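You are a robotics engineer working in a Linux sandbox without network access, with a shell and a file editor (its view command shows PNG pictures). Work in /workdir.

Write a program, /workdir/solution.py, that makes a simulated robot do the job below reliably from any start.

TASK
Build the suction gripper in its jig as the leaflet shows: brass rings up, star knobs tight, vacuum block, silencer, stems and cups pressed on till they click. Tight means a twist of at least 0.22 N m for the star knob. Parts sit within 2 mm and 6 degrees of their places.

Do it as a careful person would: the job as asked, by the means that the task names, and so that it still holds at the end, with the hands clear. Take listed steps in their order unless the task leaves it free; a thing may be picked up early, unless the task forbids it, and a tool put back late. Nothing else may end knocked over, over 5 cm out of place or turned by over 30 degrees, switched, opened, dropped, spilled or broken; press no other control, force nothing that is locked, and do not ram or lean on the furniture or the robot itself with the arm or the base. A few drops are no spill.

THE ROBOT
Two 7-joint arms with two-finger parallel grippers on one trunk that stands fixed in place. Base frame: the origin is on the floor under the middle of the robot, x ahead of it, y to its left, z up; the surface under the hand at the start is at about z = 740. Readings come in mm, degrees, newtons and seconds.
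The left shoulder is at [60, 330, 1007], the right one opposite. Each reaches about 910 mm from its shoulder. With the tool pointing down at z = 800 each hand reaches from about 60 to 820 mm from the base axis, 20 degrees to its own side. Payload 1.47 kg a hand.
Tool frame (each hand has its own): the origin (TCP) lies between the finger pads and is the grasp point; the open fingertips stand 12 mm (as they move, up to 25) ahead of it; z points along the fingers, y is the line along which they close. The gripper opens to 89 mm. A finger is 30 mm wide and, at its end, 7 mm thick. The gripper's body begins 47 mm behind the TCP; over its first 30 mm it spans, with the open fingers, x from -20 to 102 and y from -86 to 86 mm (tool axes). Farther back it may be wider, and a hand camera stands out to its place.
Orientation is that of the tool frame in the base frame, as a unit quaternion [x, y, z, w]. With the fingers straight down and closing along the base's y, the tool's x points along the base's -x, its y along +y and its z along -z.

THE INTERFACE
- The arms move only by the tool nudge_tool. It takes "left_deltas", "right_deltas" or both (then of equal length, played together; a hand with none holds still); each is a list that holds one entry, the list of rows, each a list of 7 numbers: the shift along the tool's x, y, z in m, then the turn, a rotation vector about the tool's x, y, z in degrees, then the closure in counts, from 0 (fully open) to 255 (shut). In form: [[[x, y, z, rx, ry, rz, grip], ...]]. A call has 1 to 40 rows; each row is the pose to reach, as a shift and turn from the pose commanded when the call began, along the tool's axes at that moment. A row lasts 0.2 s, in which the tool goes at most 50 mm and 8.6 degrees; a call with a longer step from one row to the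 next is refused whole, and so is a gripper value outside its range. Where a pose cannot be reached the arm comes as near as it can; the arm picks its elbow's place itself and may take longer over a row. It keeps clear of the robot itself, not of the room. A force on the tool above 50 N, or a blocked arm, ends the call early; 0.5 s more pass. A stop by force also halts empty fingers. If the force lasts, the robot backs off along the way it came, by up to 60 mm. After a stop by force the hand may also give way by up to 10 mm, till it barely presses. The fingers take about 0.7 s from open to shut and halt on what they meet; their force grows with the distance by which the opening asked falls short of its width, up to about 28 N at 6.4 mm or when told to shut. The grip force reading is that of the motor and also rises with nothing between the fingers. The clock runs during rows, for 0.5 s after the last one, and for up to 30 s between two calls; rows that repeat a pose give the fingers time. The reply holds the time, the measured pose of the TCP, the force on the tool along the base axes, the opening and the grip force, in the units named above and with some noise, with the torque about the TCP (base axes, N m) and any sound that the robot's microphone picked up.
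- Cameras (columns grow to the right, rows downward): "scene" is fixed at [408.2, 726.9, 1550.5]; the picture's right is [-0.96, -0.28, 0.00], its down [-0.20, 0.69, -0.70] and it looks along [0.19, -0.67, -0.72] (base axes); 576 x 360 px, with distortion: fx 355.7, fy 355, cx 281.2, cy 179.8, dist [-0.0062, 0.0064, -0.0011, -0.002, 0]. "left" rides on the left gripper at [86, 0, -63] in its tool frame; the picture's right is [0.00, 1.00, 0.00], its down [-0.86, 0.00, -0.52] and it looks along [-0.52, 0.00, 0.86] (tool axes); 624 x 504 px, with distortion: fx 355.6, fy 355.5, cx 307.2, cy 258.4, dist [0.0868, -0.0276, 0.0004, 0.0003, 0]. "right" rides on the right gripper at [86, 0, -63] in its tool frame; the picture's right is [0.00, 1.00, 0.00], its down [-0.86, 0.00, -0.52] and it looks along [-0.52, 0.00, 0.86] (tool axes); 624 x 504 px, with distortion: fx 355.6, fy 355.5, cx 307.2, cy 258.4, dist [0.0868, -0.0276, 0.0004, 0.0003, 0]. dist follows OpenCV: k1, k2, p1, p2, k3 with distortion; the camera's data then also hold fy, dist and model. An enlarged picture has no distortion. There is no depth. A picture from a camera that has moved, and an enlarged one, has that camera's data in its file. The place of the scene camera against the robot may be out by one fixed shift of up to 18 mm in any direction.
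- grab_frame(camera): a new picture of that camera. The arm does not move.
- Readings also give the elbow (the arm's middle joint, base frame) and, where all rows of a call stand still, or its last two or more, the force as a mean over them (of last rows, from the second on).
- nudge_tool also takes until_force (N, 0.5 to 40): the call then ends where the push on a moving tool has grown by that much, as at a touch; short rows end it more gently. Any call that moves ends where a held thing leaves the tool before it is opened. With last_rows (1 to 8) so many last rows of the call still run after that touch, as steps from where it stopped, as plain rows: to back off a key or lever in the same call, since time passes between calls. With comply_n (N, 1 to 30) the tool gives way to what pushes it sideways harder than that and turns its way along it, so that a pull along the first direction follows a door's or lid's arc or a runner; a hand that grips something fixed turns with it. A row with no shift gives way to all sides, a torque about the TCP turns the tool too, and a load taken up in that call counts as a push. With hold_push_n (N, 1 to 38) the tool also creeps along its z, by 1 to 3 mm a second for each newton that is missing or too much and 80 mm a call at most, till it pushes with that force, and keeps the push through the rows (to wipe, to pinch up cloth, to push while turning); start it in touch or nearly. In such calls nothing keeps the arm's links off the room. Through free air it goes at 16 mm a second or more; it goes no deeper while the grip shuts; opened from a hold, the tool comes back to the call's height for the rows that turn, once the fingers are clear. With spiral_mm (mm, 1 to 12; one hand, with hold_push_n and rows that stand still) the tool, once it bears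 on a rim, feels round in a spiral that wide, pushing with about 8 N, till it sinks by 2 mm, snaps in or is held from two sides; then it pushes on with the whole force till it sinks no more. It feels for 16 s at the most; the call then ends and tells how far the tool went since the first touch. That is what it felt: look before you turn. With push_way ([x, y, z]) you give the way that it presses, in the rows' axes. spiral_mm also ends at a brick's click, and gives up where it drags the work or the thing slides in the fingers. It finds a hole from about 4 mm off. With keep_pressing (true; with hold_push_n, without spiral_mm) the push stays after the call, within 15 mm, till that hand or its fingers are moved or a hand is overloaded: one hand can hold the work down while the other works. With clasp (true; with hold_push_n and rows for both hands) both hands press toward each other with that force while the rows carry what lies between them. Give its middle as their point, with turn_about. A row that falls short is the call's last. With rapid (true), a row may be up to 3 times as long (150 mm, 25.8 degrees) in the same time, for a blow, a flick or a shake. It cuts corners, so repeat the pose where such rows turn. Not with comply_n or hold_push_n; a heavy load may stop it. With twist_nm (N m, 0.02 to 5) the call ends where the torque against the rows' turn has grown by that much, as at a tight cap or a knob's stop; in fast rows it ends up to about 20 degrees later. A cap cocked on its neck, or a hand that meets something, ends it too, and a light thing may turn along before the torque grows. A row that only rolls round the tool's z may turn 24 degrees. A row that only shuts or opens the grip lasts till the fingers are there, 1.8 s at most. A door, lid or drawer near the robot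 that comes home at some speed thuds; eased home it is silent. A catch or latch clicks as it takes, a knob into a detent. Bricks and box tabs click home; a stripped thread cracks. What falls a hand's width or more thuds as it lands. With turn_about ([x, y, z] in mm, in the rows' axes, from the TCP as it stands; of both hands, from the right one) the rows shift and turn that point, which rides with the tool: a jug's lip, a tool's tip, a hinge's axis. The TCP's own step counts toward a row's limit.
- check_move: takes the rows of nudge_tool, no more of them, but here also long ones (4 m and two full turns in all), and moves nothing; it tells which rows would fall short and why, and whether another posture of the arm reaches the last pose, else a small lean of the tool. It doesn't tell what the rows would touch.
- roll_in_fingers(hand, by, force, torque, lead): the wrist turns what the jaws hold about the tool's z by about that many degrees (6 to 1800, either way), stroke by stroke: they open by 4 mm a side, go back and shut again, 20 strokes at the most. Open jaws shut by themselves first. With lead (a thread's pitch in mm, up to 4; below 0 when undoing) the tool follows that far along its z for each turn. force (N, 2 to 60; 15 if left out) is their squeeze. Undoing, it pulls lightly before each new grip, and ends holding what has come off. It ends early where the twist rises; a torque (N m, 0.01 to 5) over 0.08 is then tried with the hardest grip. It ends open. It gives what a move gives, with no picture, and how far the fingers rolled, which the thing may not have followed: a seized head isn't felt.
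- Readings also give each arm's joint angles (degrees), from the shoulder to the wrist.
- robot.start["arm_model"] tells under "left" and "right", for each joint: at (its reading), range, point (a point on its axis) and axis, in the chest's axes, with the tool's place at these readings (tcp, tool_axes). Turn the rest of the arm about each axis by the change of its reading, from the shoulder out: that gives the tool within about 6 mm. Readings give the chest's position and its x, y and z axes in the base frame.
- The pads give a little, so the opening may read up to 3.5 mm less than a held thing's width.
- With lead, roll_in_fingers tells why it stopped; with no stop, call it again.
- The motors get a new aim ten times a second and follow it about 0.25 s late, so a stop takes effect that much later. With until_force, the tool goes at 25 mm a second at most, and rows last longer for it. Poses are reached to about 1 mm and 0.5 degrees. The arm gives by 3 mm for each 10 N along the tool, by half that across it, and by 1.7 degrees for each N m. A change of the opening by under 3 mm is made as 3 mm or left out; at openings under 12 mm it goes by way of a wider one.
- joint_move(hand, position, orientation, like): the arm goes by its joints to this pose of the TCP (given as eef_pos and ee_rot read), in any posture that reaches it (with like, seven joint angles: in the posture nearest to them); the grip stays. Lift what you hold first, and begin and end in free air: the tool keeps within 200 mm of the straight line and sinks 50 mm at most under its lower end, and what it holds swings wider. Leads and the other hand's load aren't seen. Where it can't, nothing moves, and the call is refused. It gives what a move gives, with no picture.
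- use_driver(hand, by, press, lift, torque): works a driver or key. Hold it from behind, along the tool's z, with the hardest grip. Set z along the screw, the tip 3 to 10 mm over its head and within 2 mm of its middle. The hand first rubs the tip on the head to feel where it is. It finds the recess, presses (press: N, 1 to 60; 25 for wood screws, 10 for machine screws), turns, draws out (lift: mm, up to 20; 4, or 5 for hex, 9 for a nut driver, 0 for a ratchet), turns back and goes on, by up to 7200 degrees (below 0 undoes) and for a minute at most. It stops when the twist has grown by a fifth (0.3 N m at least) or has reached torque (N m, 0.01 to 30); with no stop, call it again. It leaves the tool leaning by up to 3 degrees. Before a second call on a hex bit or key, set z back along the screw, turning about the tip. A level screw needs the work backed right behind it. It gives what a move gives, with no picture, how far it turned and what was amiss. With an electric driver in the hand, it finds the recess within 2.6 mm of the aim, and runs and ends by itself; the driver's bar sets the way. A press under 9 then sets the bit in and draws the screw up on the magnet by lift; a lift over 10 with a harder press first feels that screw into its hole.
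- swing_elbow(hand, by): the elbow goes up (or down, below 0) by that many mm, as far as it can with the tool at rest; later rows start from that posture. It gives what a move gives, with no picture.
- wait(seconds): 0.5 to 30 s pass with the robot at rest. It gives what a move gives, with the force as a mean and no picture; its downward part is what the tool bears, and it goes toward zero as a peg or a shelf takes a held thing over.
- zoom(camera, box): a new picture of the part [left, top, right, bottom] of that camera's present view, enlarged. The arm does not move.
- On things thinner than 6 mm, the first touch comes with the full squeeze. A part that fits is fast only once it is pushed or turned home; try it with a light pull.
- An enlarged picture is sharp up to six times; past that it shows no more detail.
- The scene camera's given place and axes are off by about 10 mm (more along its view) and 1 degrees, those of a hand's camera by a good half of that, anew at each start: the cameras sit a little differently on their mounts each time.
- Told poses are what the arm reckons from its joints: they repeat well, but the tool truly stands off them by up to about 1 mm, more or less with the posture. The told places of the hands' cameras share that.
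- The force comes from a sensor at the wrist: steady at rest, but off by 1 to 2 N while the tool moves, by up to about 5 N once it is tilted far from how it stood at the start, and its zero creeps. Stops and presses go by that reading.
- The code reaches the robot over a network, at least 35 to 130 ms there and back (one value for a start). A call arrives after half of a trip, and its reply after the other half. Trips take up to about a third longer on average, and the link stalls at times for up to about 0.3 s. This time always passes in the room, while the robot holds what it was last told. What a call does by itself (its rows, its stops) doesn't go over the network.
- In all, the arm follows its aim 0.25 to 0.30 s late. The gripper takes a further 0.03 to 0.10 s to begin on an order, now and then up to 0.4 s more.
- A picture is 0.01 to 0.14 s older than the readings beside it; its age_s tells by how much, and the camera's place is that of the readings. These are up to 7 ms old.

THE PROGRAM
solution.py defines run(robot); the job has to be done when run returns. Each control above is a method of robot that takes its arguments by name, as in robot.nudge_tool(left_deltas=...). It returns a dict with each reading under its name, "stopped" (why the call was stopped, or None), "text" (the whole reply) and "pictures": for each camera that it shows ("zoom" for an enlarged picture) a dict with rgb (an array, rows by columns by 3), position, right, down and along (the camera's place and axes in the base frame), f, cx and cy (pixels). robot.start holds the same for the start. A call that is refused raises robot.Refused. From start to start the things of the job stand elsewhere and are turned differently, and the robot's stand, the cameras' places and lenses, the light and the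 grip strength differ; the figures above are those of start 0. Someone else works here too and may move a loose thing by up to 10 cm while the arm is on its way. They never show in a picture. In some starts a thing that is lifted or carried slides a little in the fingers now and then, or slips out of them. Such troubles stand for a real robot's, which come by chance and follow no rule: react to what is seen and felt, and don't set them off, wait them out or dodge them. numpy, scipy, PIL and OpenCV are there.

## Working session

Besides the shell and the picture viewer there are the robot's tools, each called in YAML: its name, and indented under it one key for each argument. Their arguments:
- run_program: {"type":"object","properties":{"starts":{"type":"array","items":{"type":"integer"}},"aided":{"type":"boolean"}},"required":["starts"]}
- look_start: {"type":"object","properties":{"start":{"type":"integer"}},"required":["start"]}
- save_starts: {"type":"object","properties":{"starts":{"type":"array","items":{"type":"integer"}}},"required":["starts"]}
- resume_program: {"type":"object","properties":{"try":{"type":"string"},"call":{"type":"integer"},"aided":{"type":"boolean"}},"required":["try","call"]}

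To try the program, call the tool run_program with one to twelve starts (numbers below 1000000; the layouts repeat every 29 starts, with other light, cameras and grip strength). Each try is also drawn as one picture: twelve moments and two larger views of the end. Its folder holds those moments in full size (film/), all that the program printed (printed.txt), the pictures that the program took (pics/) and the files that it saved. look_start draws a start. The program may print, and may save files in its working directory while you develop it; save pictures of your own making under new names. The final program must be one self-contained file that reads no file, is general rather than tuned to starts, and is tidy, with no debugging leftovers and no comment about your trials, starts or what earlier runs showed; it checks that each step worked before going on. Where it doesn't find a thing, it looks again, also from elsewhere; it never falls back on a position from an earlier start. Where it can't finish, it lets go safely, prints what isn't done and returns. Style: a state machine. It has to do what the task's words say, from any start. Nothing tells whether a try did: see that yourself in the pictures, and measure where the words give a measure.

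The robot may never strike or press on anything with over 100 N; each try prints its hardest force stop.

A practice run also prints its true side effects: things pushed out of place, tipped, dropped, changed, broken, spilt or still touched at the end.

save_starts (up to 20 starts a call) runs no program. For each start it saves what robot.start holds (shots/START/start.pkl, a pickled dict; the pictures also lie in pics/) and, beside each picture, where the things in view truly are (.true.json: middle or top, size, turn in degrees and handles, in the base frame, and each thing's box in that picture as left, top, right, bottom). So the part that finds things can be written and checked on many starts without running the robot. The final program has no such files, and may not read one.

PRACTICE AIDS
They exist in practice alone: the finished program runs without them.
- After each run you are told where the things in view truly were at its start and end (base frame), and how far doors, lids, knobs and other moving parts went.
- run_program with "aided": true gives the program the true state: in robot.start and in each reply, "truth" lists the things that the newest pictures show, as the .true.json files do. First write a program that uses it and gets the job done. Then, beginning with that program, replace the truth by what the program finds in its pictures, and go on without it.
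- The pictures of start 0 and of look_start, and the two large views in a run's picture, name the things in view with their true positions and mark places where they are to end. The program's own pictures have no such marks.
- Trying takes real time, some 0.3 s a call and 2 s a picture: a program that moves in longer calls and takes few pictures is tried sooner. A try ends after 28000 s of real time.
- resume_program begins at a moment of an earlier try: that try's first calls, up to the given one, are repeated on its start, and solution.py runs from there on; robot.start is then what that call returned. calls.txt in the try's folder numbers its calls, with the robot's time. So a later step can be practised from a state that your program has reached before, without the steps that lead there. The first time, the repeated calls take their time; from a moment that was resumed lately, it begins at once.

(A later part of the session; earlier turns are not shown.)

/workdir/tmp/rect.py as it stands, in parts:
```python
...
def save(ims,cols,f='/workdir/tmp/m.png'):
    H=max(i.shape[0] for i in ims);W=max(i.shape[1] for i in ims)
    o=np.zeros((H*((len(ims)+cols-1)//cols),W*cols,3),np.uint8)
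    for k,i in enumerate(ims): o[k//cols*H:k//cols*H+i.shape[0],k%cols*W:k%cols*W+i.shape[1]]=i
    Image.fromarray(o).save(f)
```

```bash
cd /workdir; ls runs/054_start68; head -c 1500 runs/054_start68/calls.txt; echo; wc runs/054_start68/calls.txt; for d in runs/054_*; do echo $d $(grep -c -i "left the tool" $d/calls.txt) $(grep -c -i "thud" $d/calls.txt); done
```

```text
calls.txt
film
film.png
pics
printed.txt
solution.py
1 6.9 s joint_move
2 9.8 s joint_move
3 10.0 s grab_frame
4 12.6 s joint_move
5 12.7 s grab_frame
6 15.4 s joint_move
7 15.5 s grab_frame
8 18.3 s joint_move
9 18.4 s grab_frame
10 20.9 s joint_move
11 21.0 s grab_frame
12 21.2 s zoom
13 21.3 s zoom
14 23.1 s joint_move
15 23.2 s grab_frame
16 23.4 s zoom
17 23.6 s zoom
18 25.5 s joint_move
19 25.7 s grab_frame
20 25.8 s zoom
21 26.0 s zoom
22 28.3 s joint_move
23 33.1 s joint_move
24 33.2 s grab_frame
25 35.8 s joint_move
26 36.0 s grab_frame
27 38.6 s joint_move
28 38.8 s grab_frame
29 41.4 s joint_move
30 41.6 s grab_frame
31 46.3 s joint_move
32 46.5 s grab_frame
33 46.6 s zoom
34 46.8 s zoom
35 49.0 s joint_move
36 49.1 s grab_frame
37 49.3 s zoom
38 49.4 s zoom
39 51.4 s joint_move
40 51.6 s grab_frame
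41 51.7 s zoom
42 51.9 s zoom
43 85.6 s joint_move
44 87.9 s nudge_tool
45 88.0 s grab_frame
46 88.1 s zoom
47 89.3 s nudge_tool
48 92.4 s nudge_tool
49 93.7 s nudge_tool
50 95.3 s nudge_tool
51 99.1 s joint_move
52 100.6 s nudge_tool
53 100.7 s grab_frame
54 100.8 s zoom
55 102.2 s nudge_tool
56 104.4 s nudge_tool
57 105.7 s nudge_tool
58 107.1 s nudge_tool
59 109.1 s joint_move
60 110.5 s nudge_tool
61 110.7 s grab_frame
62 110.8 s zoom
63 114.9 s joint_move
64 117.3 s joint_move
65 118.5 s nudge_tool
66 118.6 s grab_frame
67 118.8 s zoom
68 121.1 s nudge_tool
69 124.2 s nudge_tool
70 125.9 s nudge_tool
71 127.6 s nudge_tool
72 130.2 s joint_move
73 131.6 s nudge_tool
74 133.9 s nudge_tool
75 135.1 s nudge_tool
76 136.6
  903  3612 20509 runs/054_start68/calls.txt
runs/054_start65 0 0
runs/054_start66 0 0
runs/054_start67 0 0
runs/054_start68 0 0
runs/054_start69 0 0
runs/054_start70 0 0
```

View /workdir/runs/054_start68/film.png

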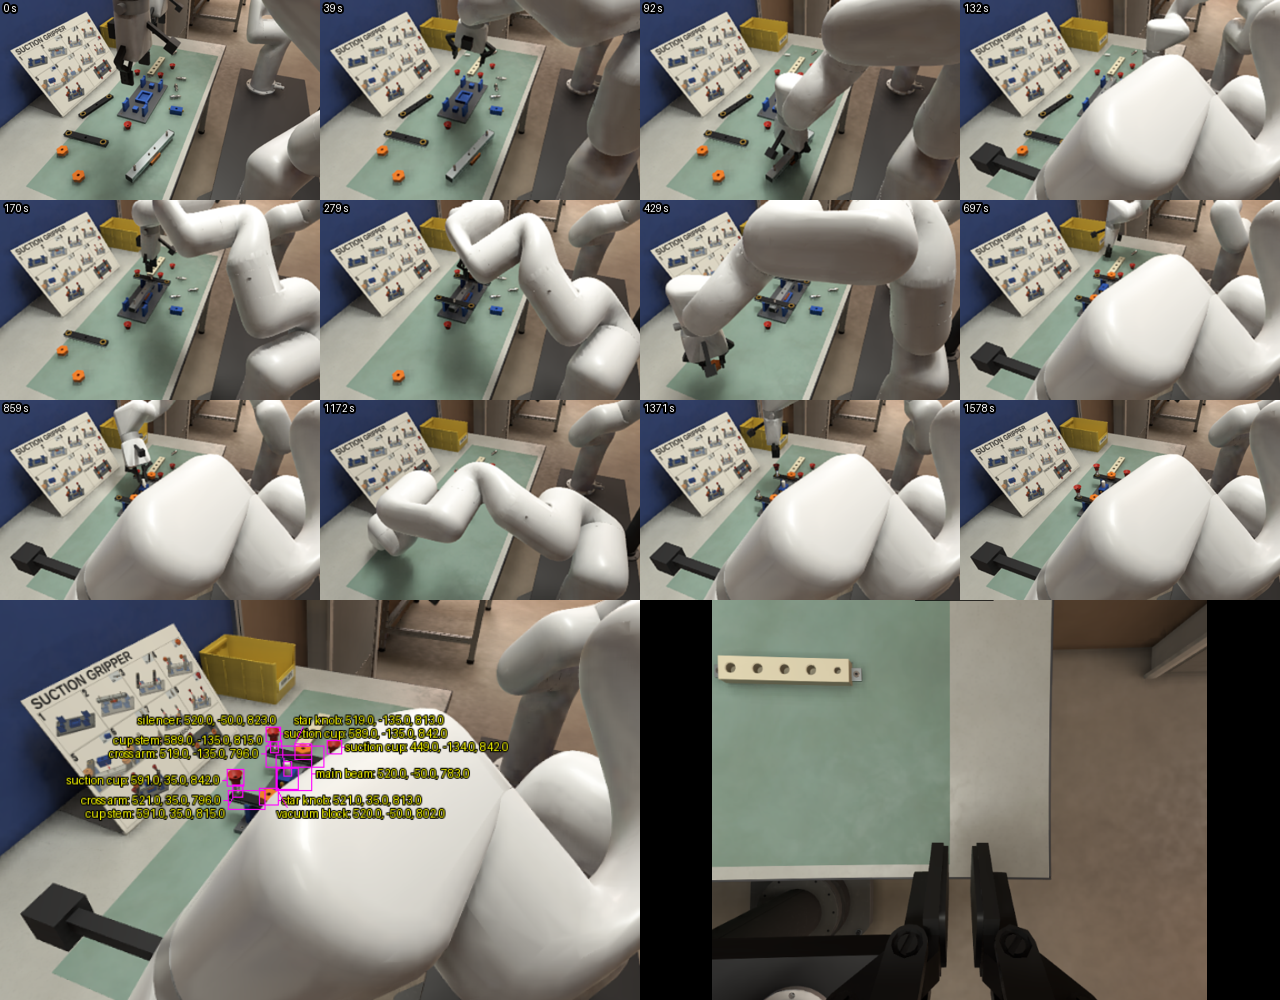

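```bash
cd /workdir && for d in runs/054_*; do echo $d; awk '{c=substr($4,1,1); if($4=="roll_in_fingers")c="R"; printf "%s", c} END{print ""}' $d/calls.txt | fold -w 200; done; ls runs/054_start68/pics | wc -l; ls runs/054_start68/pics | tail -20
```

```text
runs/054_start65
jjgjgjgjgjgzzjgzzjgzzjjgjgjgjgjgzzjgzzjgzzjngznnnnjngznnnnjngzjjngznnnnjnnnnjjngznnnnjjngznnnnjngzjngznnnnjngznnnnjngzjngznnnnjjngznnnnjngznnRnRnRnnnnnnnnnnnnnnnnnnnnnnnnnngzjngznnnnjngznnnnjngznnRnRn
Rnnnnnnnnnnnnnnnnnnnnnnngzjjngznnnnnjgzzjngznnnnjnnjgzzjngznnnnjjnnnnjjngznnnnjjjngznnnnjjjngznnnnnnnnnnnnnnnnnngzjjngznnnnjjjjngznnnnjjjngznnnnnnnnnnnnnnnngzjngznnnnjjngznnnnjjjngznnnnnnnnnnnnnnnnngz
jngznnnnjjnnjgzzzzzzjgzzzzzzjgzzzzzzjjngznnnnjjjngznnnnjjjngznnnnnnnnnnnnnngzjjngznnnnjjjngznnnnjjjngznnnnnnnnnnnnnnnnngzjngznnnnjjjjjngznnnnjjjngznnnnnnnnnnnnngzjjngznnnnjngznnnnjngznnnnnnnnnnnnnnnnn
nnnnngzjjngznnnnjjngznnnnjngznnnnnnnnnnnnnnnnnnnnngzjjngznnnnjngznnnngznnnnnnnjngznnnnnnnnnnnnnnnngzjjngznnnnjngznnnnjngznnnnnnnnnnnnnnnnnnnnngzjgzj
runs/054_start66
jjgjgjgjgjgzzjgzzjgzzjjgjgjgjgjgzzjgzzjgzzjngznnnnjngznnnnjngzjjngznnnnjnnnnjjngznnnnnjgzzzzjngznnnnjngznnnnjngzjjngznnnnjngznnnnjngzjjngznnnnjngznnnnjngznnRnRnRnnnnnnnnnnnnnnnnnnnnnnnngzjjngznnnnjngz
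nnnnjngznnRnRnRnnnnnnnnnnnnnnnnnnnnnnngzjjngznnnnjjngznnnnjngznnnnnnnnnnnnnnnnnnngzjngznnnnjjjjngznnnnjjjngznnnnnnnnnnnnnnnnnngzjngznnnnjjjngznnnnjjjngznnnnnnnnnnnnnnnnnnngzjngznnnnjjjngznnnnjjngznnnn
nnnnnnnnnnnngzjngznnnnjjjngznnnnjjjngznnnnnnnnnnnnnnnngzjngznnnnjjjngznnnnjjjngznnnnnnnnnnnnnnnnnnngzjjngznnnnjngznnnnjngznnnnnnnnnnnnnnnnnnnngzjjjngznnnnjjngznnnnjngznnnnnnnnnnnnnnnnnnnngzjjngznnnnjn
gznnnnjngznnnnnnnnnnnnnnnngzjngznnnnjngznnnnjngznnnnnnnnnnnnnnnnnnnngzjgzj
runs/054_start67
jjgjgjgjgjgzzjgzzjgzzjjgjgjgjgjgzzjgzzjgzzjngznnnnjngznnnnjngzjngznnnnjnnnnjngznnnnjngznnnnjngzjngznnnnnjgzzjngznnnnjngznnnnjngzjngznnnnjngznnnnjngznnRnRnRnnnnnnnnnnnnnnnnnnnnnnnngzjngznnnnjngznnnnjng
znnRnRnRnnnnnnnnnnnnnnnnnnnnnngzjjngznnnnjjngznnnngznnnnnnnnnnjngznnnnnnnnnnnnnnnnnnnnngzjjngznnnnjjjngznnnnjjjngznnnnnnnnnnnnnnnngzjngznnnnjjjngznnnnjjjngznnnnnnnnnnnnngzjjngznnnnjjjjngznnnnjjjngznnn
nnnnnnnnnnngzjngznnnnjjngznnnngznnnnjjjngznnnnnnnnnnnnnnnngzjjngznnnnjjjngznnnnjjjngznnnnnnnnnnnnnnnnnngzjngznnnnjjngznnnnjngznnnnnnnnnnnnnnngzjjjngznnnnjjngznnnnjngznnnnnnnnnnnnnngzjjngznnnnjjngznnnn
jngznnnnnnnnnnnnnnnngzjngznnnnjjngznnnnjngznnnnnnnnnnnnnnnnnnnngzjgzj
runs/054_start68
jjgjgjgjgjgzzjgzzjgzzjjgjgjgjgjgzzjgzzjgzzjngznnnnjngznnnnjngzjjngznnnnjnnnnjjngznnnnjngznnnnjngzjngznnnnjngznnnnjngzjngznnnnjngznnnnjngznnRnRnRnnnnnnnnnnnnnnnnnnnnnnngzjngznnnnjngznnnnjngznnRnRnRnnnn
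nnnnnnnnnnnnnnnnnnnnngzjjngznnnnjngznnnngznnnnnnnjngznnnnnnnnnnnnnngzjngznnnnjjjngznnnngznnnnnnnnnnnnnnnnnnnnnnnnnnnngznnnnnnnnnnnnnnnnnnnnnnnnnnnnnnnnnnnnnnnnnnnnjjngzjngznnnnjngznnnngzngznnnnnnnnnnn
nnnnnnnnnnnnnnnnngznnnnnnnnnnnnnnnnnnnnnnnnnnnnnnnnnnnnnnnnjnnnnjgzzjjngznnnnjjngznnnngznnnnnnnnnnnnnnnnnnnnnnjjjngzjjngznnnnjngznnnnjngznnnnnnnnnnnnnnngzjjjngznnnnjjjngznnnnjjjngznnnnnnnnnnnnnnngzjjn
gznnnnjjjjngznnnnjjjngznnnnnnnnnnnnnnnnngzjngznnnnjjjngznnnnjjjngznnnnnnnnnnnnnnnnnnngzjjngznnnnjjjjngznnnnjjjngznnnnnnnnnnnnnnnnnngzjjngznnnnjngznnnnjngznnnnnnnnnnnnnnnnnnnnnnngzjjngznnnnjngznnnnjngz
nnnnnnnnnnnnnnnnnnnnnngzjjngznnnnjngznnnnjngznnnnnnnnnnnnnngzjngznnnnjngznnnnjngznnnnnnnnnnnnnnnngzjgzj
runs/054_start69
jjgjgjgjgjgzzjgzzjgzzjjgjgjgjgjgzzjgzzjgzzjngznnnnjngznnnnjngzjjngznnnnjnnnnjjngznnnnnjgzzjngznnnnjngznnnnjngzjngznnnnjngznnnnjngzjngznnnnjngznnnnjngznnRnRnRnnnnnnnnnnnnnnnnnnnnnnnngzjngznnnnjngznnnnj
ngznnRnRnRnnnnnnnnnnnnnnnnnnnnnnnngzjngznnnnjjngznnnnjngznnnnnnnnnnnnnnnnngzjjngznnnnjjjngznnnnjjjjngznnnnnnnnnnnnnngzjjngznnnnjjjjngznnnnjjjngznnnnnnnnnnnnnnngzjjngznnnnjjjjngznnnnjjjngznnnnnnnnnnnnn
ngzjjngznnnnjjjngznnnnjjjngznnnnnnnnnnnnnngzjngznnnnjjjngznnnnjjjngznnnnnnnnnnnnnnnnnngzjjngznnnnjngznnnnjngznnnnnnnnnnnnnnnnnnnnnngzjngznnnnjjngznnnnjngznnnnnnnnnnnnnnnnnnnnnnnngzjngznnnnjngznnnnjngz
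nnnnnnnnnnnnnnnngzjngznnnnjngznnnnjngznnnnnnnnnnnnnngzjgzj
runs/054_start70
jjgjgjgjgjgzzjgzzjgzzjjgjgjgjgjgzzjgzzjgzzjngznnnnjjngznnnnjngzjngznnnnjjngznnnnjngzjngznnnnjngznnnnjngzjngznnnnnjgzzjngznnnnjngznnnnjngznnRnRnRnnnnnnnnnnnnnnnnnnnnnnnnngzjngznnnnjngznnnnjngznnRnRnRnn
nnnnnnnnnnnnnnnnnnnnngzjjngznnnnjjngznnnnjjjngznnnnnnnnnnnnnnnnnnngzjjngznnnnjjngznnnngznnnnnnnjjngznnnnnnnnnnnnnngzjjngznnnnjjngznnnnjjngznnnnnnnnnnnnnnngzjngznnnnjjjjngznnnnjjjngznnnnnnnnnnnnnngzjjn
gznnnnjjjjjngznnnnjjjngznnnnnnnnnnnnngzjngznnnnjjjngznnnnjjngznnnnnnnnnnnnnnnngzjjngznnnnjngznnnnjjngznnnnnnnnnnnnnnnnnnnnnnngzjjngznnnnjjngznnnnjngznnnnnnnnnnnnnnnnnngzjjngznnnnjngznnnnjngznnnnnnnnnn
nnnnnnngzjjngznnnnjngznnnngznnnnnnnnnnnnnjngznnnnnnnnnnnnnnnnnnnngzjgzj
360
917_right.json
917_right.png
918_zoom.json
918_zoom.png
925_right.json
925_right.png
926_zoom.json
926_zoom.png
933_right.json
933_right.png
934_zoom.json
934_zoom.png
951_right.json
951_right.png
952_zoom.json
952_zoom.png
954_right.json
954_right.png
955_zoom.json
955_zoom.png
```

```bash
cd /workdir && awk '$4=="zoom" && $1>225 && $1<540 {printf "%s(%ds) ", $1, $2}' runs/054_start68/calls.txt; echo; ls runs/054_start68/pics | grep zoom.png | tr '\n' ' '; cat tmp/dev.py | head -60; cat tmp/res.py | head -80; cat tmp/hook.py | head -120
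```

```text
228(636s) 236(648s) 242(654s) 253(668s) 269(687s) 273(692s) 283(706s) 289(713s) 319(749s) 368(810s) 372(816s) 380(826s) 386(832s) 389(836s) 419(872s) 467(938s) 468(948s) 473(959s) 482(973s) 488(979s) 516(1016s) 521(1023s) 529(1033s) 537(1044s) 
015_zoom.png 016_zoom.png 019_zoom.png 021_zoom.png 024_zoom.png 025_zoom.png 040_zoom.png 041_zoom.png 044_zoom.png 045_zoom.png 049_zoom.png 050_zoom.png 055_zoom.png 065_zoom.png 075_zoom.png 081_zoom.png 098_zoom.png 108_zoom.png 117_zoom.png 122_zoom.png 131_zoom.png 140_zoom.png 144_zoom.png 153_zoom.png 162_zoom.png 198_zoom.png 202_zoom.png 211_zoom.png 219_zoom.png 257_zoom.png 262_zoom.png 270_zoom.png 276_zoom.png 288_zoom.png 304_zoom.png 308_zoom.png 319_zoom.png 325_zoom.png 356_zoom.png 406_zoom.png 411_zoom.png 419_zoom.png 425_zoom.png 428_zoom.png 459_zoom.png 508_zoom.png 509_zoom.png 515_zoom.png 524_zoom.png 530_zoom.png 559_zoom.png 564_zoom.png 572_zoom.png 580_zoom.png 598_zoom.png 604_zoom.png 614_zoom.png 625_zoom.png 642_zoom.png 647_zoom.png 659_zoom.png 670_zoom.png 689_zoom.png 693_zoom.png 703_zoom.png 714_zoom.png 735_zoom.png 740_zoom.png 752_zoom.png 763_zoom.png 783_zoom.png 788_zoom.png 796_zoom.png 805_zoom.png 830_zoom.png 835_zoom.png 843_zoom.png 851_zoom.png 876_zoom.png 881_zoom.png 889_zoom.png 897_zoom.png 914_zoom.png 918_zoom.png 926_zoom.png 934_zoom.png 952_zoom.png 955_zoom.png import sys,glob,pickle,json,time,os
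from PIL import Image
for _f in sorted(glob.glob('/workdir/src/[a-z]_*.py')):
    exec(compile(open(_f).read(),_f,'exec'))
np.set_printoptions(suppress=True,precision=2,linewidth=200)
def loadview(f,cams):
    r=pickle.load(open(f,'rb')); p=list(r['pictures'].values())[0]
    r.setdefault('side','right'); v=View(p,cams[r['side']],r['tool'][2]); v.r=r; v.name=os.path.basename(f)[:-4]; v.side=r['side']
    if 'dist' in p: v.camera.learn_colour(v.rgb)
    return v
def startviews(s,cams):
    d=pickle.load(open(f'/workdir/shots/{s}/start.pkl','rb')); out=[]
    for c in ('left','right'):
        v=View(d['pictures'][c],cams[c],d[c+'_opening']); v.camera.learn_colour(v.rgb); v.side=c; v.name='start'+c; out.append(v)
    return out
def draw(v,things,sc=1,im=None):
    im=cv2.resize(v.rgb if im is None else im,None,fx=sc,fy=sc,interpolation=cv2.INTER_LINEAR)
    for t in things:
        P,Tn,_=visible_edges(v,t,[o for o in things if o is not t])
        if len(P)<3: continue
        M=inv(v.pose)@t.pose
        tol=max(1.0, 0.5*v.focal[0]/np.linalg.norm(apply(M,t.shape.centre)))
        _,_,off,w=match_edges(v,M,P,Tn,tol)
        for (a,b),o,k in zip((v.pixels(apply(M,P))+.5)*sc-.5,off,w):
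            im[int(round(b)),int(round(a))]=(0,255,0) if abs(o)<tol and k>0 else (255,0,255)
    return im
PAL={MAT:(0,110,0),DARK:(40,40,90),GREY:(170,170,170),CREAM:(255,255,180),YELLOW:(255,255,0),ORANGE:(255,130,0),RED:(255,0,0),BLUE:(0,80,255)}
def classes(v,dist=400):
    L=v.level(dist,1.2); im=np.zeros((*L.colours.shape,3),np.uint8)
    for b,c in PAL.items(): im[(L.colours&b)>0]=c
    im[~L.valid]=(90,0,90); return im
def save(ims,cols,f='/workdir/tmp/m.png',sc=1):
    H=max(i.shape[0] for i in ims);W=max(i.shape[1] for i in ims)
    o=np.zeros((H*((len(ims)+cols-1)//cols),W*cols,3),np.uint8)
    for k,i in enumerate(ims): o[k//cols*H:k//cols*H+i.shape[0],k%cols*W:k%cols*W+i.shape[1]]=i
    if sc!=1: o=cv2.resize(o,None,fx=sc,fy=sc,interpolation=cv2.INTER_AREA)
    Image.fromarray(o).save(f)
def truth(s):
    T={}
    for c in ('scene','left','right'):
        for t in json.load(open(f'/workdir/shots/{s}/pics/000_{c}.true.json'))['things']: T[(t['name'],tuple(t['centre']))]=t
    return list(T.values())
def loadv(f,cams):
    r=pickle.load(open(f,'rb')); p=dict(r['pic']); p['rgb']=cv2.imdecode(r['enc'],1)
    v=View(p,cams[r['side']],r['opening']); v.r=r; v.name=os.path.basename(f)[:-4]; v.side=r['side']
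    if 'dist' in p: v.camera.learn_colour(v.rgb)
    return v
def loadrun(d,idx=None):
    cams={'left':Camera(),'right':Camera()}
    fs=sorted(glob.glob(d+'/v*.pkl'))
    if idx is not None: fs=[fs[i] for i in idx]
    return cams,[loadv(f,cams) for f in fs]
def survey(s):
    cams,V=loadrun(f'/workdir/runs/015_start{s}')
    c=pickle.load(open(f'/workdir/tmp/cal{s}.pkl','rb'))
    for k in c: cams[k].correction=c[k][0]
    return cams,V,Thing(JIG,c['right'][1])
def survey2(s,run='016'):
    cams,V=loadrun(f'/workdir/runs/{run}_start{s}',range(28)); f=f'/workdir/tmp/cal{run}_{s}.pkl'
    if not os.path.exists(f):

# ---- resume helper
_KINDS={k.name:k for k in (JIG,RACK,BIN,LEAFLET,*PARTS)}
def restore(robot,f):
    d=_pk.load(open(f,'rb')); keep=Hand.view_of; Hand.view_of=lambda s,p:None
    robot.start['pictures']={'left':0,'right':0}; b=Builder(_Robot(robot)); Hand.view_of=keep; B=b.bench; B.mat=d['bench']['mat']
    for n,p,q in d['bench']['things']:
        t=Thing(_KINDS[n],p.copy(),q)
        if t.kind is JIG: B.jig=t
        elif t.kind in PARTS: B.loose.append(t)
        else: B.fixtures.append(t)
    for s,(p,fa,dn) in zip(B.seats,d['bench']['seats']):
        s.part=None if p is None else Thing(s.kind,p.copy()); s.fastened,s.done=fa,dn
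    for h in b.hands:
        h.camera.correction,h.camera.mat,h.bias,h.parked=d['cams'][h.side]; h.read(robot.start); h.aim_fingers(h.opening)
    return b
def go_on(b,state,until):
    for _ in range(MOST_STATES):
        if state is State.FINISH or (state is State.CHOOSE and until(b)): break
        try: state=getattr(b,state.name.lower())()
        except (Setback,b.robot.Refused) as t: b.trouble=t; state=State.RECOVER
def put(b,part,rest):
    "sabotage: lay the part in the given rest"
    P=b.planner; things=P.obstacles(part); up=part.kind.rests[rest][2,2]
    targets=[t for t in P.free_spots(part,things,part.centre) if abs(t[1][2,2]-up)<.05]
    for h in P.by_distance(part.centre):
        for take in P.takes(h,part,things):
            leave=next(P.leaves(h,part.kind,take,targets,things,False),None)
            if leave:
                b.carry=Carry(h,part,take,leave); go_on(b,State.PICK,lambda b:True)
                b.lost_at=b.bench.loose.pop().centre; go_on(b,State.SEARCH,lambda b:True)
                t=b.bench.loose[-1]; log('PUT',t.kind.name,'wanted %.2f got %.2f q %.2f'%(up,t.pose[2,2],t.quality),_near(t.kind,t.centre)); return t
    log('NO PUT')
def topple(b,part,rot,want=lambda take:True):
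    "sabotage: let the part go turned by rot, as low as can be"
    P=b.planner; things=P.obstacles(part); kind=part.kind
    pts=grid(np.arange(480,660,30),np.arange(-450,451,30),[TABLE])
    room=np.min([t.shape.distance(apply(inv(t.pose),pts+5*UP)) for t in things],axis=0); pts=pts[np.argsort(-room)[:25]]
    for h in P.by_distance(part.centre):
        for take in filter(want,P.takes(h,part,things)):
            grip=inv(part.pose)@take.pose; G=gripper_shape(round(take.opening))
            for pt,yaw,sp in itertools.product(pts,range(0,360,30),(0,180)):
                T=shift(*pt)@turn(z=yaw)@resting(rot@turn(z=sp),kind.shape,0); T=raised(T,4-min(headroom(kind.shape,T),headroom(G,T@grip)-4)); pose=T@grip
                if pose[2,2]>0.36: continue
                st=Stop(0,pose,raised(pose,50),raised(pose,50),take.width,take.span,T,take.opening)
                leave=next(P.workable(h,[st],things,lambda s:crowding(G,s.pose,things,6)+crowding(kind.shape,s.target,things,6)),None)
                if leave:
                    b.carry=Carry(h,part,take,leave); log('TOPPLE',pt,yaw,headroom(kind.shape,T))
                    if b.pick() is not State.SET_DOWN: return
                    b.travel(h,leave.before,leave.swivel); h.glide(pose,40,until_force=5); h.held=None; h.move_fingers(take.opening); h.glide(pose@shift(z=-35),40); h.step(z=60)
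                    c=apply(T,kind.shape.centre)*[1,1,0]+750*UP
                    stop,h=P.viewpoint(c,330); b.travel(h,stop.pose,stop.swivel); h.study(c,300)
                    t=min((t for t in _TRUTH[0] if t['name']==kind.name),key=lambda t:np.linalg.norm(np.array(t['centre'])-c)); log('PUT',_N[0]-1,t)
                    b.bench.fixtures.append(Thing(kind,shift(*t['centre'][:2],TABLE)@turn(z=t['yaw']))); return
    log('NO PUT')


# ---- development hooks (not part of the final program)
import pickle as _pk, time as _tm, sys as _sys, resource as _rs, traceback as _tb
np.set_printoptions(suppress=True,precision=1,linewidth=220)
_LOG=open('log.txt','w'); _N=[0]; _T0=_tm.time(); _NOW=[0]; _TRUTH=[[]]; _B=[None]; _PEAK=[0]; _CALLS=[0]
def log(*a): print(*a,file=_LOG,flush=True)
def _dump(B): return dict(mat=B.mat,things=[(t.kind.name,t.pose,t.quality) for t in B.things() if t not in B.built],seats=[(None if s.part is None else s.part.pose,s.fastened,s.done) for s in B.seats])
_vo=Hand.view_of
def _view_of(self,p):
    v=_vo(self,p); v.number=_N[0]
    ok,enc=cv2.imencode('.png',p['rgb'],[cv2.IMWRITE_PNG_COMPRESSION,2])
    _pk.dump(dict(pic={k:x for k,x in p.items() if k!='rgb'},enc=enc,side=self.side,opening=self.opening,pose=self.pose,bias=self.bias.copy(),corr=self.camera.correction,mat=self.camera.mat,joints=self.joints,
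        held=None if not self.held else (self.held.kind.name,self.held.offset),bench=None if _B[0] is None else _dump(_B[0].bench),truth=_TRUTH[0]),open(f'v{_N[0]:03d}.pkl','wb'))
    log('      view',_N[0],self.side,'zoom' if 'dist' not in p else ''); _N[0]+=1
    return v
Hand.view_of=_view_of
_rd=Hand.read
def _read(self,r,expected=None):
    _rd(self,r,expected); _NOW[0]=r['time_s']; _PEAK[0]=max(_PEAK[0],self.force[2])
    fr=_sys._getframe(1); names=[]
    while fr and len(names)<5:
        names.append(fr.f_code.co_name); fr=fr.f_back
    extra=[l for l in r['text'].split('\n') if not l.startswith(('time_s','left','right','chest','truth','stops so far'))]
    extra=' '.join(extra).replace("; the commanded pose now lies on the row's line, as far along as the tool got",'').replace('the force on the tool changed by as much as was asked','TOUCH')
    e='' if expected is None else f'err {(self.pose-expected)[:3,3]}'
    log('   ',r['time_s'],f'#{_CALLS[0]}',self.side[0],[n for n in names if n not in('follow','glide','step','jump')][0],self.pose[:3,3],e,'F',self.force,'T',self.twist,'op',self.opening,'J',self.joints.round().astype(int),extra)
Hand.read=_read
def _near(kind,p):
    T=[t for t in _TRUTH[0] if t['name']==kind.name]
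    if not T: return ''
    t=min(T,key=lambda t:np.linalg.norm(np.array(t['centre'])-p))
    return f"truth d {np.array(t['centre'])-p} tilt {t['tilt']}"
def _desc(c):
    t,l=c.take,c.leave
    return f"{c.part.kind.name} {c.hand.side[0]} at {c.part.centre.round()} q {c.part.quality:.2f} tilt {angle_between(t.pose[:3,2],-UP):.0f} w {t.span:.0f}/{t.opening:.0f} sw {t.swivel} cost {t.cost:.1f} least {t.least} -> {'seat' if c.seat else 'SPOT'} {l.target[:3,3].round()} tilt {angle_between(l.pose[:3,2],-UP):.0f} op {l.opening:.0f} sw {l.swivel} cost {l.cost:.1f}"
def _wrap_state(name):
    f=getattr(Builder,name)
    def g(self):
        _B[0]=self; c0=_tm.process_time()
        log(f'STATE {name} t={_NOW[0]} call {_CALLS[0]} real={_tm.time()-_T0:.0f} cpu={c0:.0f} rss={_rs.getrusage(0).ru_maxrss//1024}',_desc(self.carry) if name=='pick' else repr(self.trouble) if name=='recover' else '')
        _pk.dump(dict(bench=_dump(self.bench),cams={h.side:(h.camera.correction,h.camera.mat,h.bias,h.parked) for h in self.hands}),open(f's{_CALLS[0]:04d}_{name}.pkl','wb')) if name in('choose','search') else None
        try: r=f(self)
        except (Setback,self.robot.Refused) as e: log('SETBACK',repr(e)); raise
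        except Exception: log('CRASH',_tb.format_exc()); raise
        if name in('survey','search'): log('  FOUND',{k.name:self.bench.missing(k) for k in PARTS if self.bench.missing(k)},' '.join(f'{t.kind.name[-4:]}:{t.quality:.2f}' for t in self.bench.things()))
        if _CALLS[0]>CAP: log('CAPPED'); return State.FINISH
        if STOP and STOP(self,name,r): _pk.dump(_dump(self.bench),open('bench.pkl','wb')); return State.FINISH
        return r
    setattr(Builder,name,g)
for _s in State: _wrap_state(_s.name.lower())
_rh=Builder.regard_held
def _regard(self,hand,views):
    o=hand.held.offset; k=hand.held.kind
    try: _rh(self,hand,views)
    finally:
        n=hand.held.offset; t=Thing(k,views[0].tool@n)
        log('  HELD',k.name,'shift',apply(n,k.shape.centre)-apply(o,k.shape.centre),'turn',vector(n@inv(o))[3:],'q %.2f'%judge(t,views[1])[0],_near(k,t.centre))
Builder.regard_held=_regard
_rg=Builder.register
def _register(self,views,hiders=()):
    d=_rg(self,views,hiders); J=self.bench.jig.pose
    log('  DRIFT',vector(inv(J)@d@J).round(2).tolist(),'q %.2f'%judge(self.bench.jig,views[0],self.bench.things(self.bench.jig)+list(hiders))[0],'beam',vector(inv(J@self.bench.seats[0].pose)@self.bench.seats[0].part.pose) if self.bench.seats[0].part else '')
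    return d
Builder.register=_register
_mf=misfit
def misfit(pose,place,kind):
    r=_mf(pose,place,kind); log('  MISFIT',kind.name,np.array(r)); return r
_se=seated
def seated(*a):
    r=_se(*a); log('  SEATED q %.2f'%r.quality,_near(r.kind,r.centre)); return r
_cf=Bench.confirm
def _confirm(self,views,point,reach):
    b=[(t,t.centre) for t in self.loose]; _cf(self,views,point,reach)
    log('  CONFIRM',' | '.join(f"{t.kind.name} {'GONE' if t not in self.loose else ''} q {t.quality:.2f} moved {np.linalg.norm(t.centre-c):.1f} {_near(t.kind,t.centre)}" for t,c in b if t not in self.loose or np.linalg.norm(t.centre-c)>0))
Bench.confirm=_confirm
class _Robot:
    def __init__(s,r): s._r=r
    def __getattr__(s,n):
        a=getattr(s._r,n)
        if n in('start','Refused'): return a
        def f(**k):
            _CALLS[0]+=1
            try: r=a(**k)
            except s._r.Refused as e: log('    REFUSED',n,str(e)[:300]); raise
            t=r.get('truth')
            if t: _TRUTH[0]=t if isinstance(t,list) else t['things']
            return r
        return f
_si=Builder.sinks_in
def _sinks(hand,goal,depth):
    k=hand.held.kind.name; r=_si(hand,goal,depth); log('  SINK',k,r,'h %.1f'%(hand.pose-goal)[2,3] if r else '',(hand.pose-goal)[:2,3]); return r
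Builder.sinks_in=staticmethod(_sinks)
_bd=Hand.bear_down
def _bear(self,u,force,*a):
    n=_CALLS[0]; _PEAK[0]=0; _bd(self,u,force,*a); log('  BEAR limit',force,'peak %.0f'%(_PEAK[0]-u[2]),'calls',_CALLS[0]-n,'clicked',self.clicked)
Hand.bear_down=_bear
CAP=1300
STOP=None
def run(robot):
    Builder(_Robot(robot)).run()
```

```bash
cd /workdir && python3 -c "
from PIL import Image, ImageDraw
ns=[319,325,356,406,411,419,425,428,459,508,515,524,530,559,564,572]
W,H=400,323
o=Image.new('RGB',(W*4,H*4))
for i,n in enumerate(ns):
    im=Image.open(f'runs/054_start68/pics/{n:03d}_zoom.png').resize((W,H)); ImageDraw.Draw(im).text((4,4),str(n),fill=(255,255,0)); o.paste(im,(i%4*W,i//4*H))
o.save('tmp/m.png')
"
```

```text
(no output)
```

View /workdir/tmp/m.png

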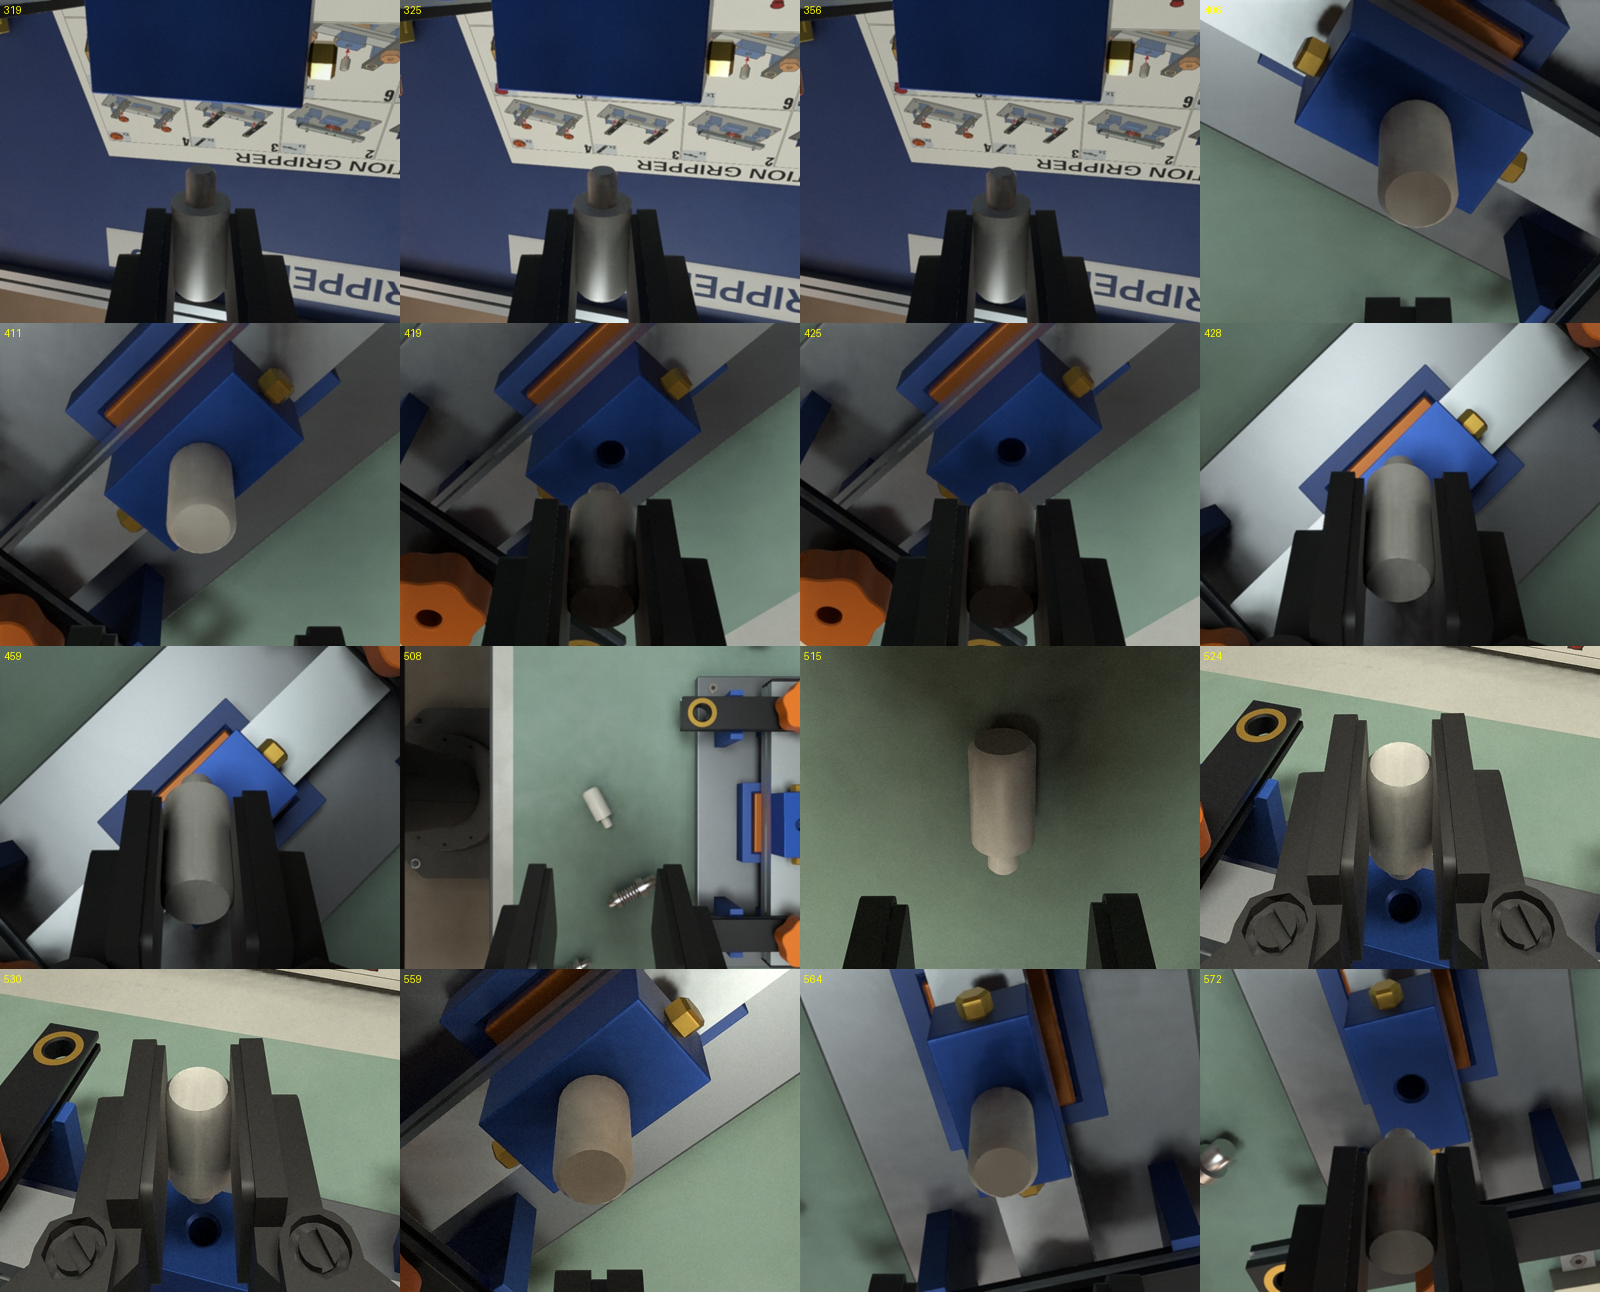

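```bash
cd /workdir && cp solution.py old/final_054.py && cat mk.sh dg.sh && cat > tmp/x2.py <<'E'
STOP=lambda b,name,r: name=='inspect' and b.seats[6].done
E
./mk.sh tmp/x2.py && tail -3 solution.py
```

```text
#!/bin/bash
# mk.sh [extra files]: development build
cd /workdir && cat src/[a-z]_*.py tmp/hook.py "$@" > solution.py && python3 -m py_compile solution.py
#!/bin/bash
# dg.sh runprefix : one-screen digest of each start
for d in /workdir/runs/$1*; do python3 - $d <<'P'
import sys,re
L=open(sys.argv[1]+'/log.txt').read().split('\n'); ev=[]; sink=[]; bear=[]; last=''; k=''; n=0
for l in L:
    if l.startswith('STATE'): last=l; c=re.search(r'call (\d+)',l).group(1)
    if l.startswith('STATE pick'):
        k=re.search(r'(\w+) [lr] at',l).group(1)
        if 'SPOT' in l: ev.append(f'T:{k}@{c}')
        if 'least -1.5' in l: ev.append(f'tight:{k}@{c}')
    if l.startswith('SETBACK'): ev.append(f'[{k}@{c} {l[8:].split(chr(39))[1][:40] if chr(39) in l else l[:60]}]'.replace('a part slipped out of the fingers','DROP').replace('the fingers did not close on the part as','EMPTY'))
    if l.startswith(('CRASH','CAPPED')): ev.append(l[:200])
    if 'GONE' in l: ev.append(f'gone@{c}')
    if l.startswith('STATE search'):
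        n+=1
        if n>1: ev.append(f'S@{c}')
    if l.startswith('  FOUND {') and not l.startswith('  FOUND {}'): ev.append(re.search(r'\{.*\}',l).group(0).replace("'",''))
    if l.startswith('  SINK'): sink.append(re.search(r'h (\S+)',l).group(1)+' ' if 'True' in l else 'X')
    if l.startswith('  BEAR'): bear.append(('s' if 'limit 8' in l else '')+l.split()[4]+('' if 'True' in l else '!'))
    if 'thud' in l or 'crack' in l: ev.append('heard:'+('thud' if 'thud' in l else 'crack'))
    if 'force on the tool' in l and '50' in l.split('force on the tool')[1][:30]: ev.append(f'FORCE@{c}')
print(sys.argv[1].split('/')[-1],last[6:64]); print('   ev',' '.join(ev)[:900]); print('   h',''.join(sink),'| N',' '.join(bear))
P
done
def run(robot):
    Builder(_Robot(robot)).run()
STOP=lambda b,name,r: name=='inspect' and b.seats[6].done
```

run_program:
  starts: [68]
  aided: true

```text
start 68: the program crashed; ended at 113 s after 62 calls; force stops 0; side effects: none; picture: runs/055_start68/film.png
truly, at the start (base frame, mm): main beam middle [373.0, 218.0, 769.0], turned 75.0 degrees; cross arm middle [689.0, 58.0, 746.0], turned 163.0 degrees; cross arm middle [627.0, 227.0, 746.0], turned -86.0 degrees; cup stem middle [401.0, -113.0, 749.0], turned -152.0 degrees; suction cup middle [511.0, 121.0, 751.0], turned 162.0 degrees; cup stem middle [529.0, -483.0, 749.0], turned 73.0 degrees; suction cup middle [633.0, -222.0, 751.0], turned -130.0 degrees; star knob middle [662.0, 308.0, 751.0], turned 166.0 degrees; cup stem middle [418.0, -255.0, 749.0], turned 87.0 degrees; suction cup middle [517.0, -240.0, 751.0], turned -66.0 degrees; cup stem middle [418.0, -177.0, 749.0], turned -167.0 degrees; suction cup middle [490.0, -338.0, 751.0],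 turned -96.0 degrees; star knob middle [553.0, 370.0, 751.0], turned 104.0 degrees; vacuum block middle [368.0, -25.0, 752.0], turned -173.0 degrees; silencer middle [664.0, -409.0, 748.0], turned 15.0 degrees; gripper leaflet middle [858.0, -51.0, 873.0], turned -94.0 degrees
truly, at the end (base frame, mm): main beam middle [520.0, -50.0, 783.0], turned 90.0 degrees; cross arm middle [689.0, 58.0, 746.0], turned 163.0 degrees; cross arm middle [627.0, 227.0, 746.0], turned -86.0 degrees; cup stem middle [401.0, -113.0, 749.0], turned -152.0 degrees; suction cup middle [511.0, 121.0, 751.0], turned 162.0 degrees; cup stem middle [529.0, -483.0, 749.0], turned 73.0 degrees; suction cup middle [633.0, -222.0, 751.0], turned -130.0 degrees; star knob middle [662.0, 308.0, 751.0], turned 166.0 degrees; cup stem middle [418.0, -255.0, 749.0], turned 87.0 degrees; suction cup middle [517.0, -240.0, 751.0], turned -66.0 degrees; cup stem middle [418.0, -177.0, 749.0], turned -167.0 degrees; suction cup middle [490.0, -338.0, 751.0], turned -96.0 degrees; star knob middle [553.0, 370.0, 751.0], turned 104.0 degrees; vacuum block middle [368.0, -25.0, 752.0], turned -173.0 degrees; silencer middle [664.0, -409.0, 748.0], turned 15.0 degrees; gripper leaflet middle [858.0, -51.0, 873.0], turned -94.0 degrees
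Traceback (most recent call last):
  File "solution.py", line 2509, in run
    Builder(_Robot(robot)).run()
    ~~~~~~~~~~~~~~~~~~~~~~~~~~^^
  File "solution.py", line 1977, in run
    state = work[state]()
  File "solution.py", line 2456, in g
    if STOP and STOP(self,name,r): _pk.dump(_dump(self.bench),open('bench.pkl','wb')); return State.FINISH
                ~~~~^^^^^^^^^^^^^
  File "solution.py", line 2510, in <lambda>
    STOP=lambda b,name,r: name=='inspect' and b.seats[6].done
                                              ^^^^^^^
AttributeError: 'Builder' object has no attribute 'seats'. Did you mean: 'seat'?
```

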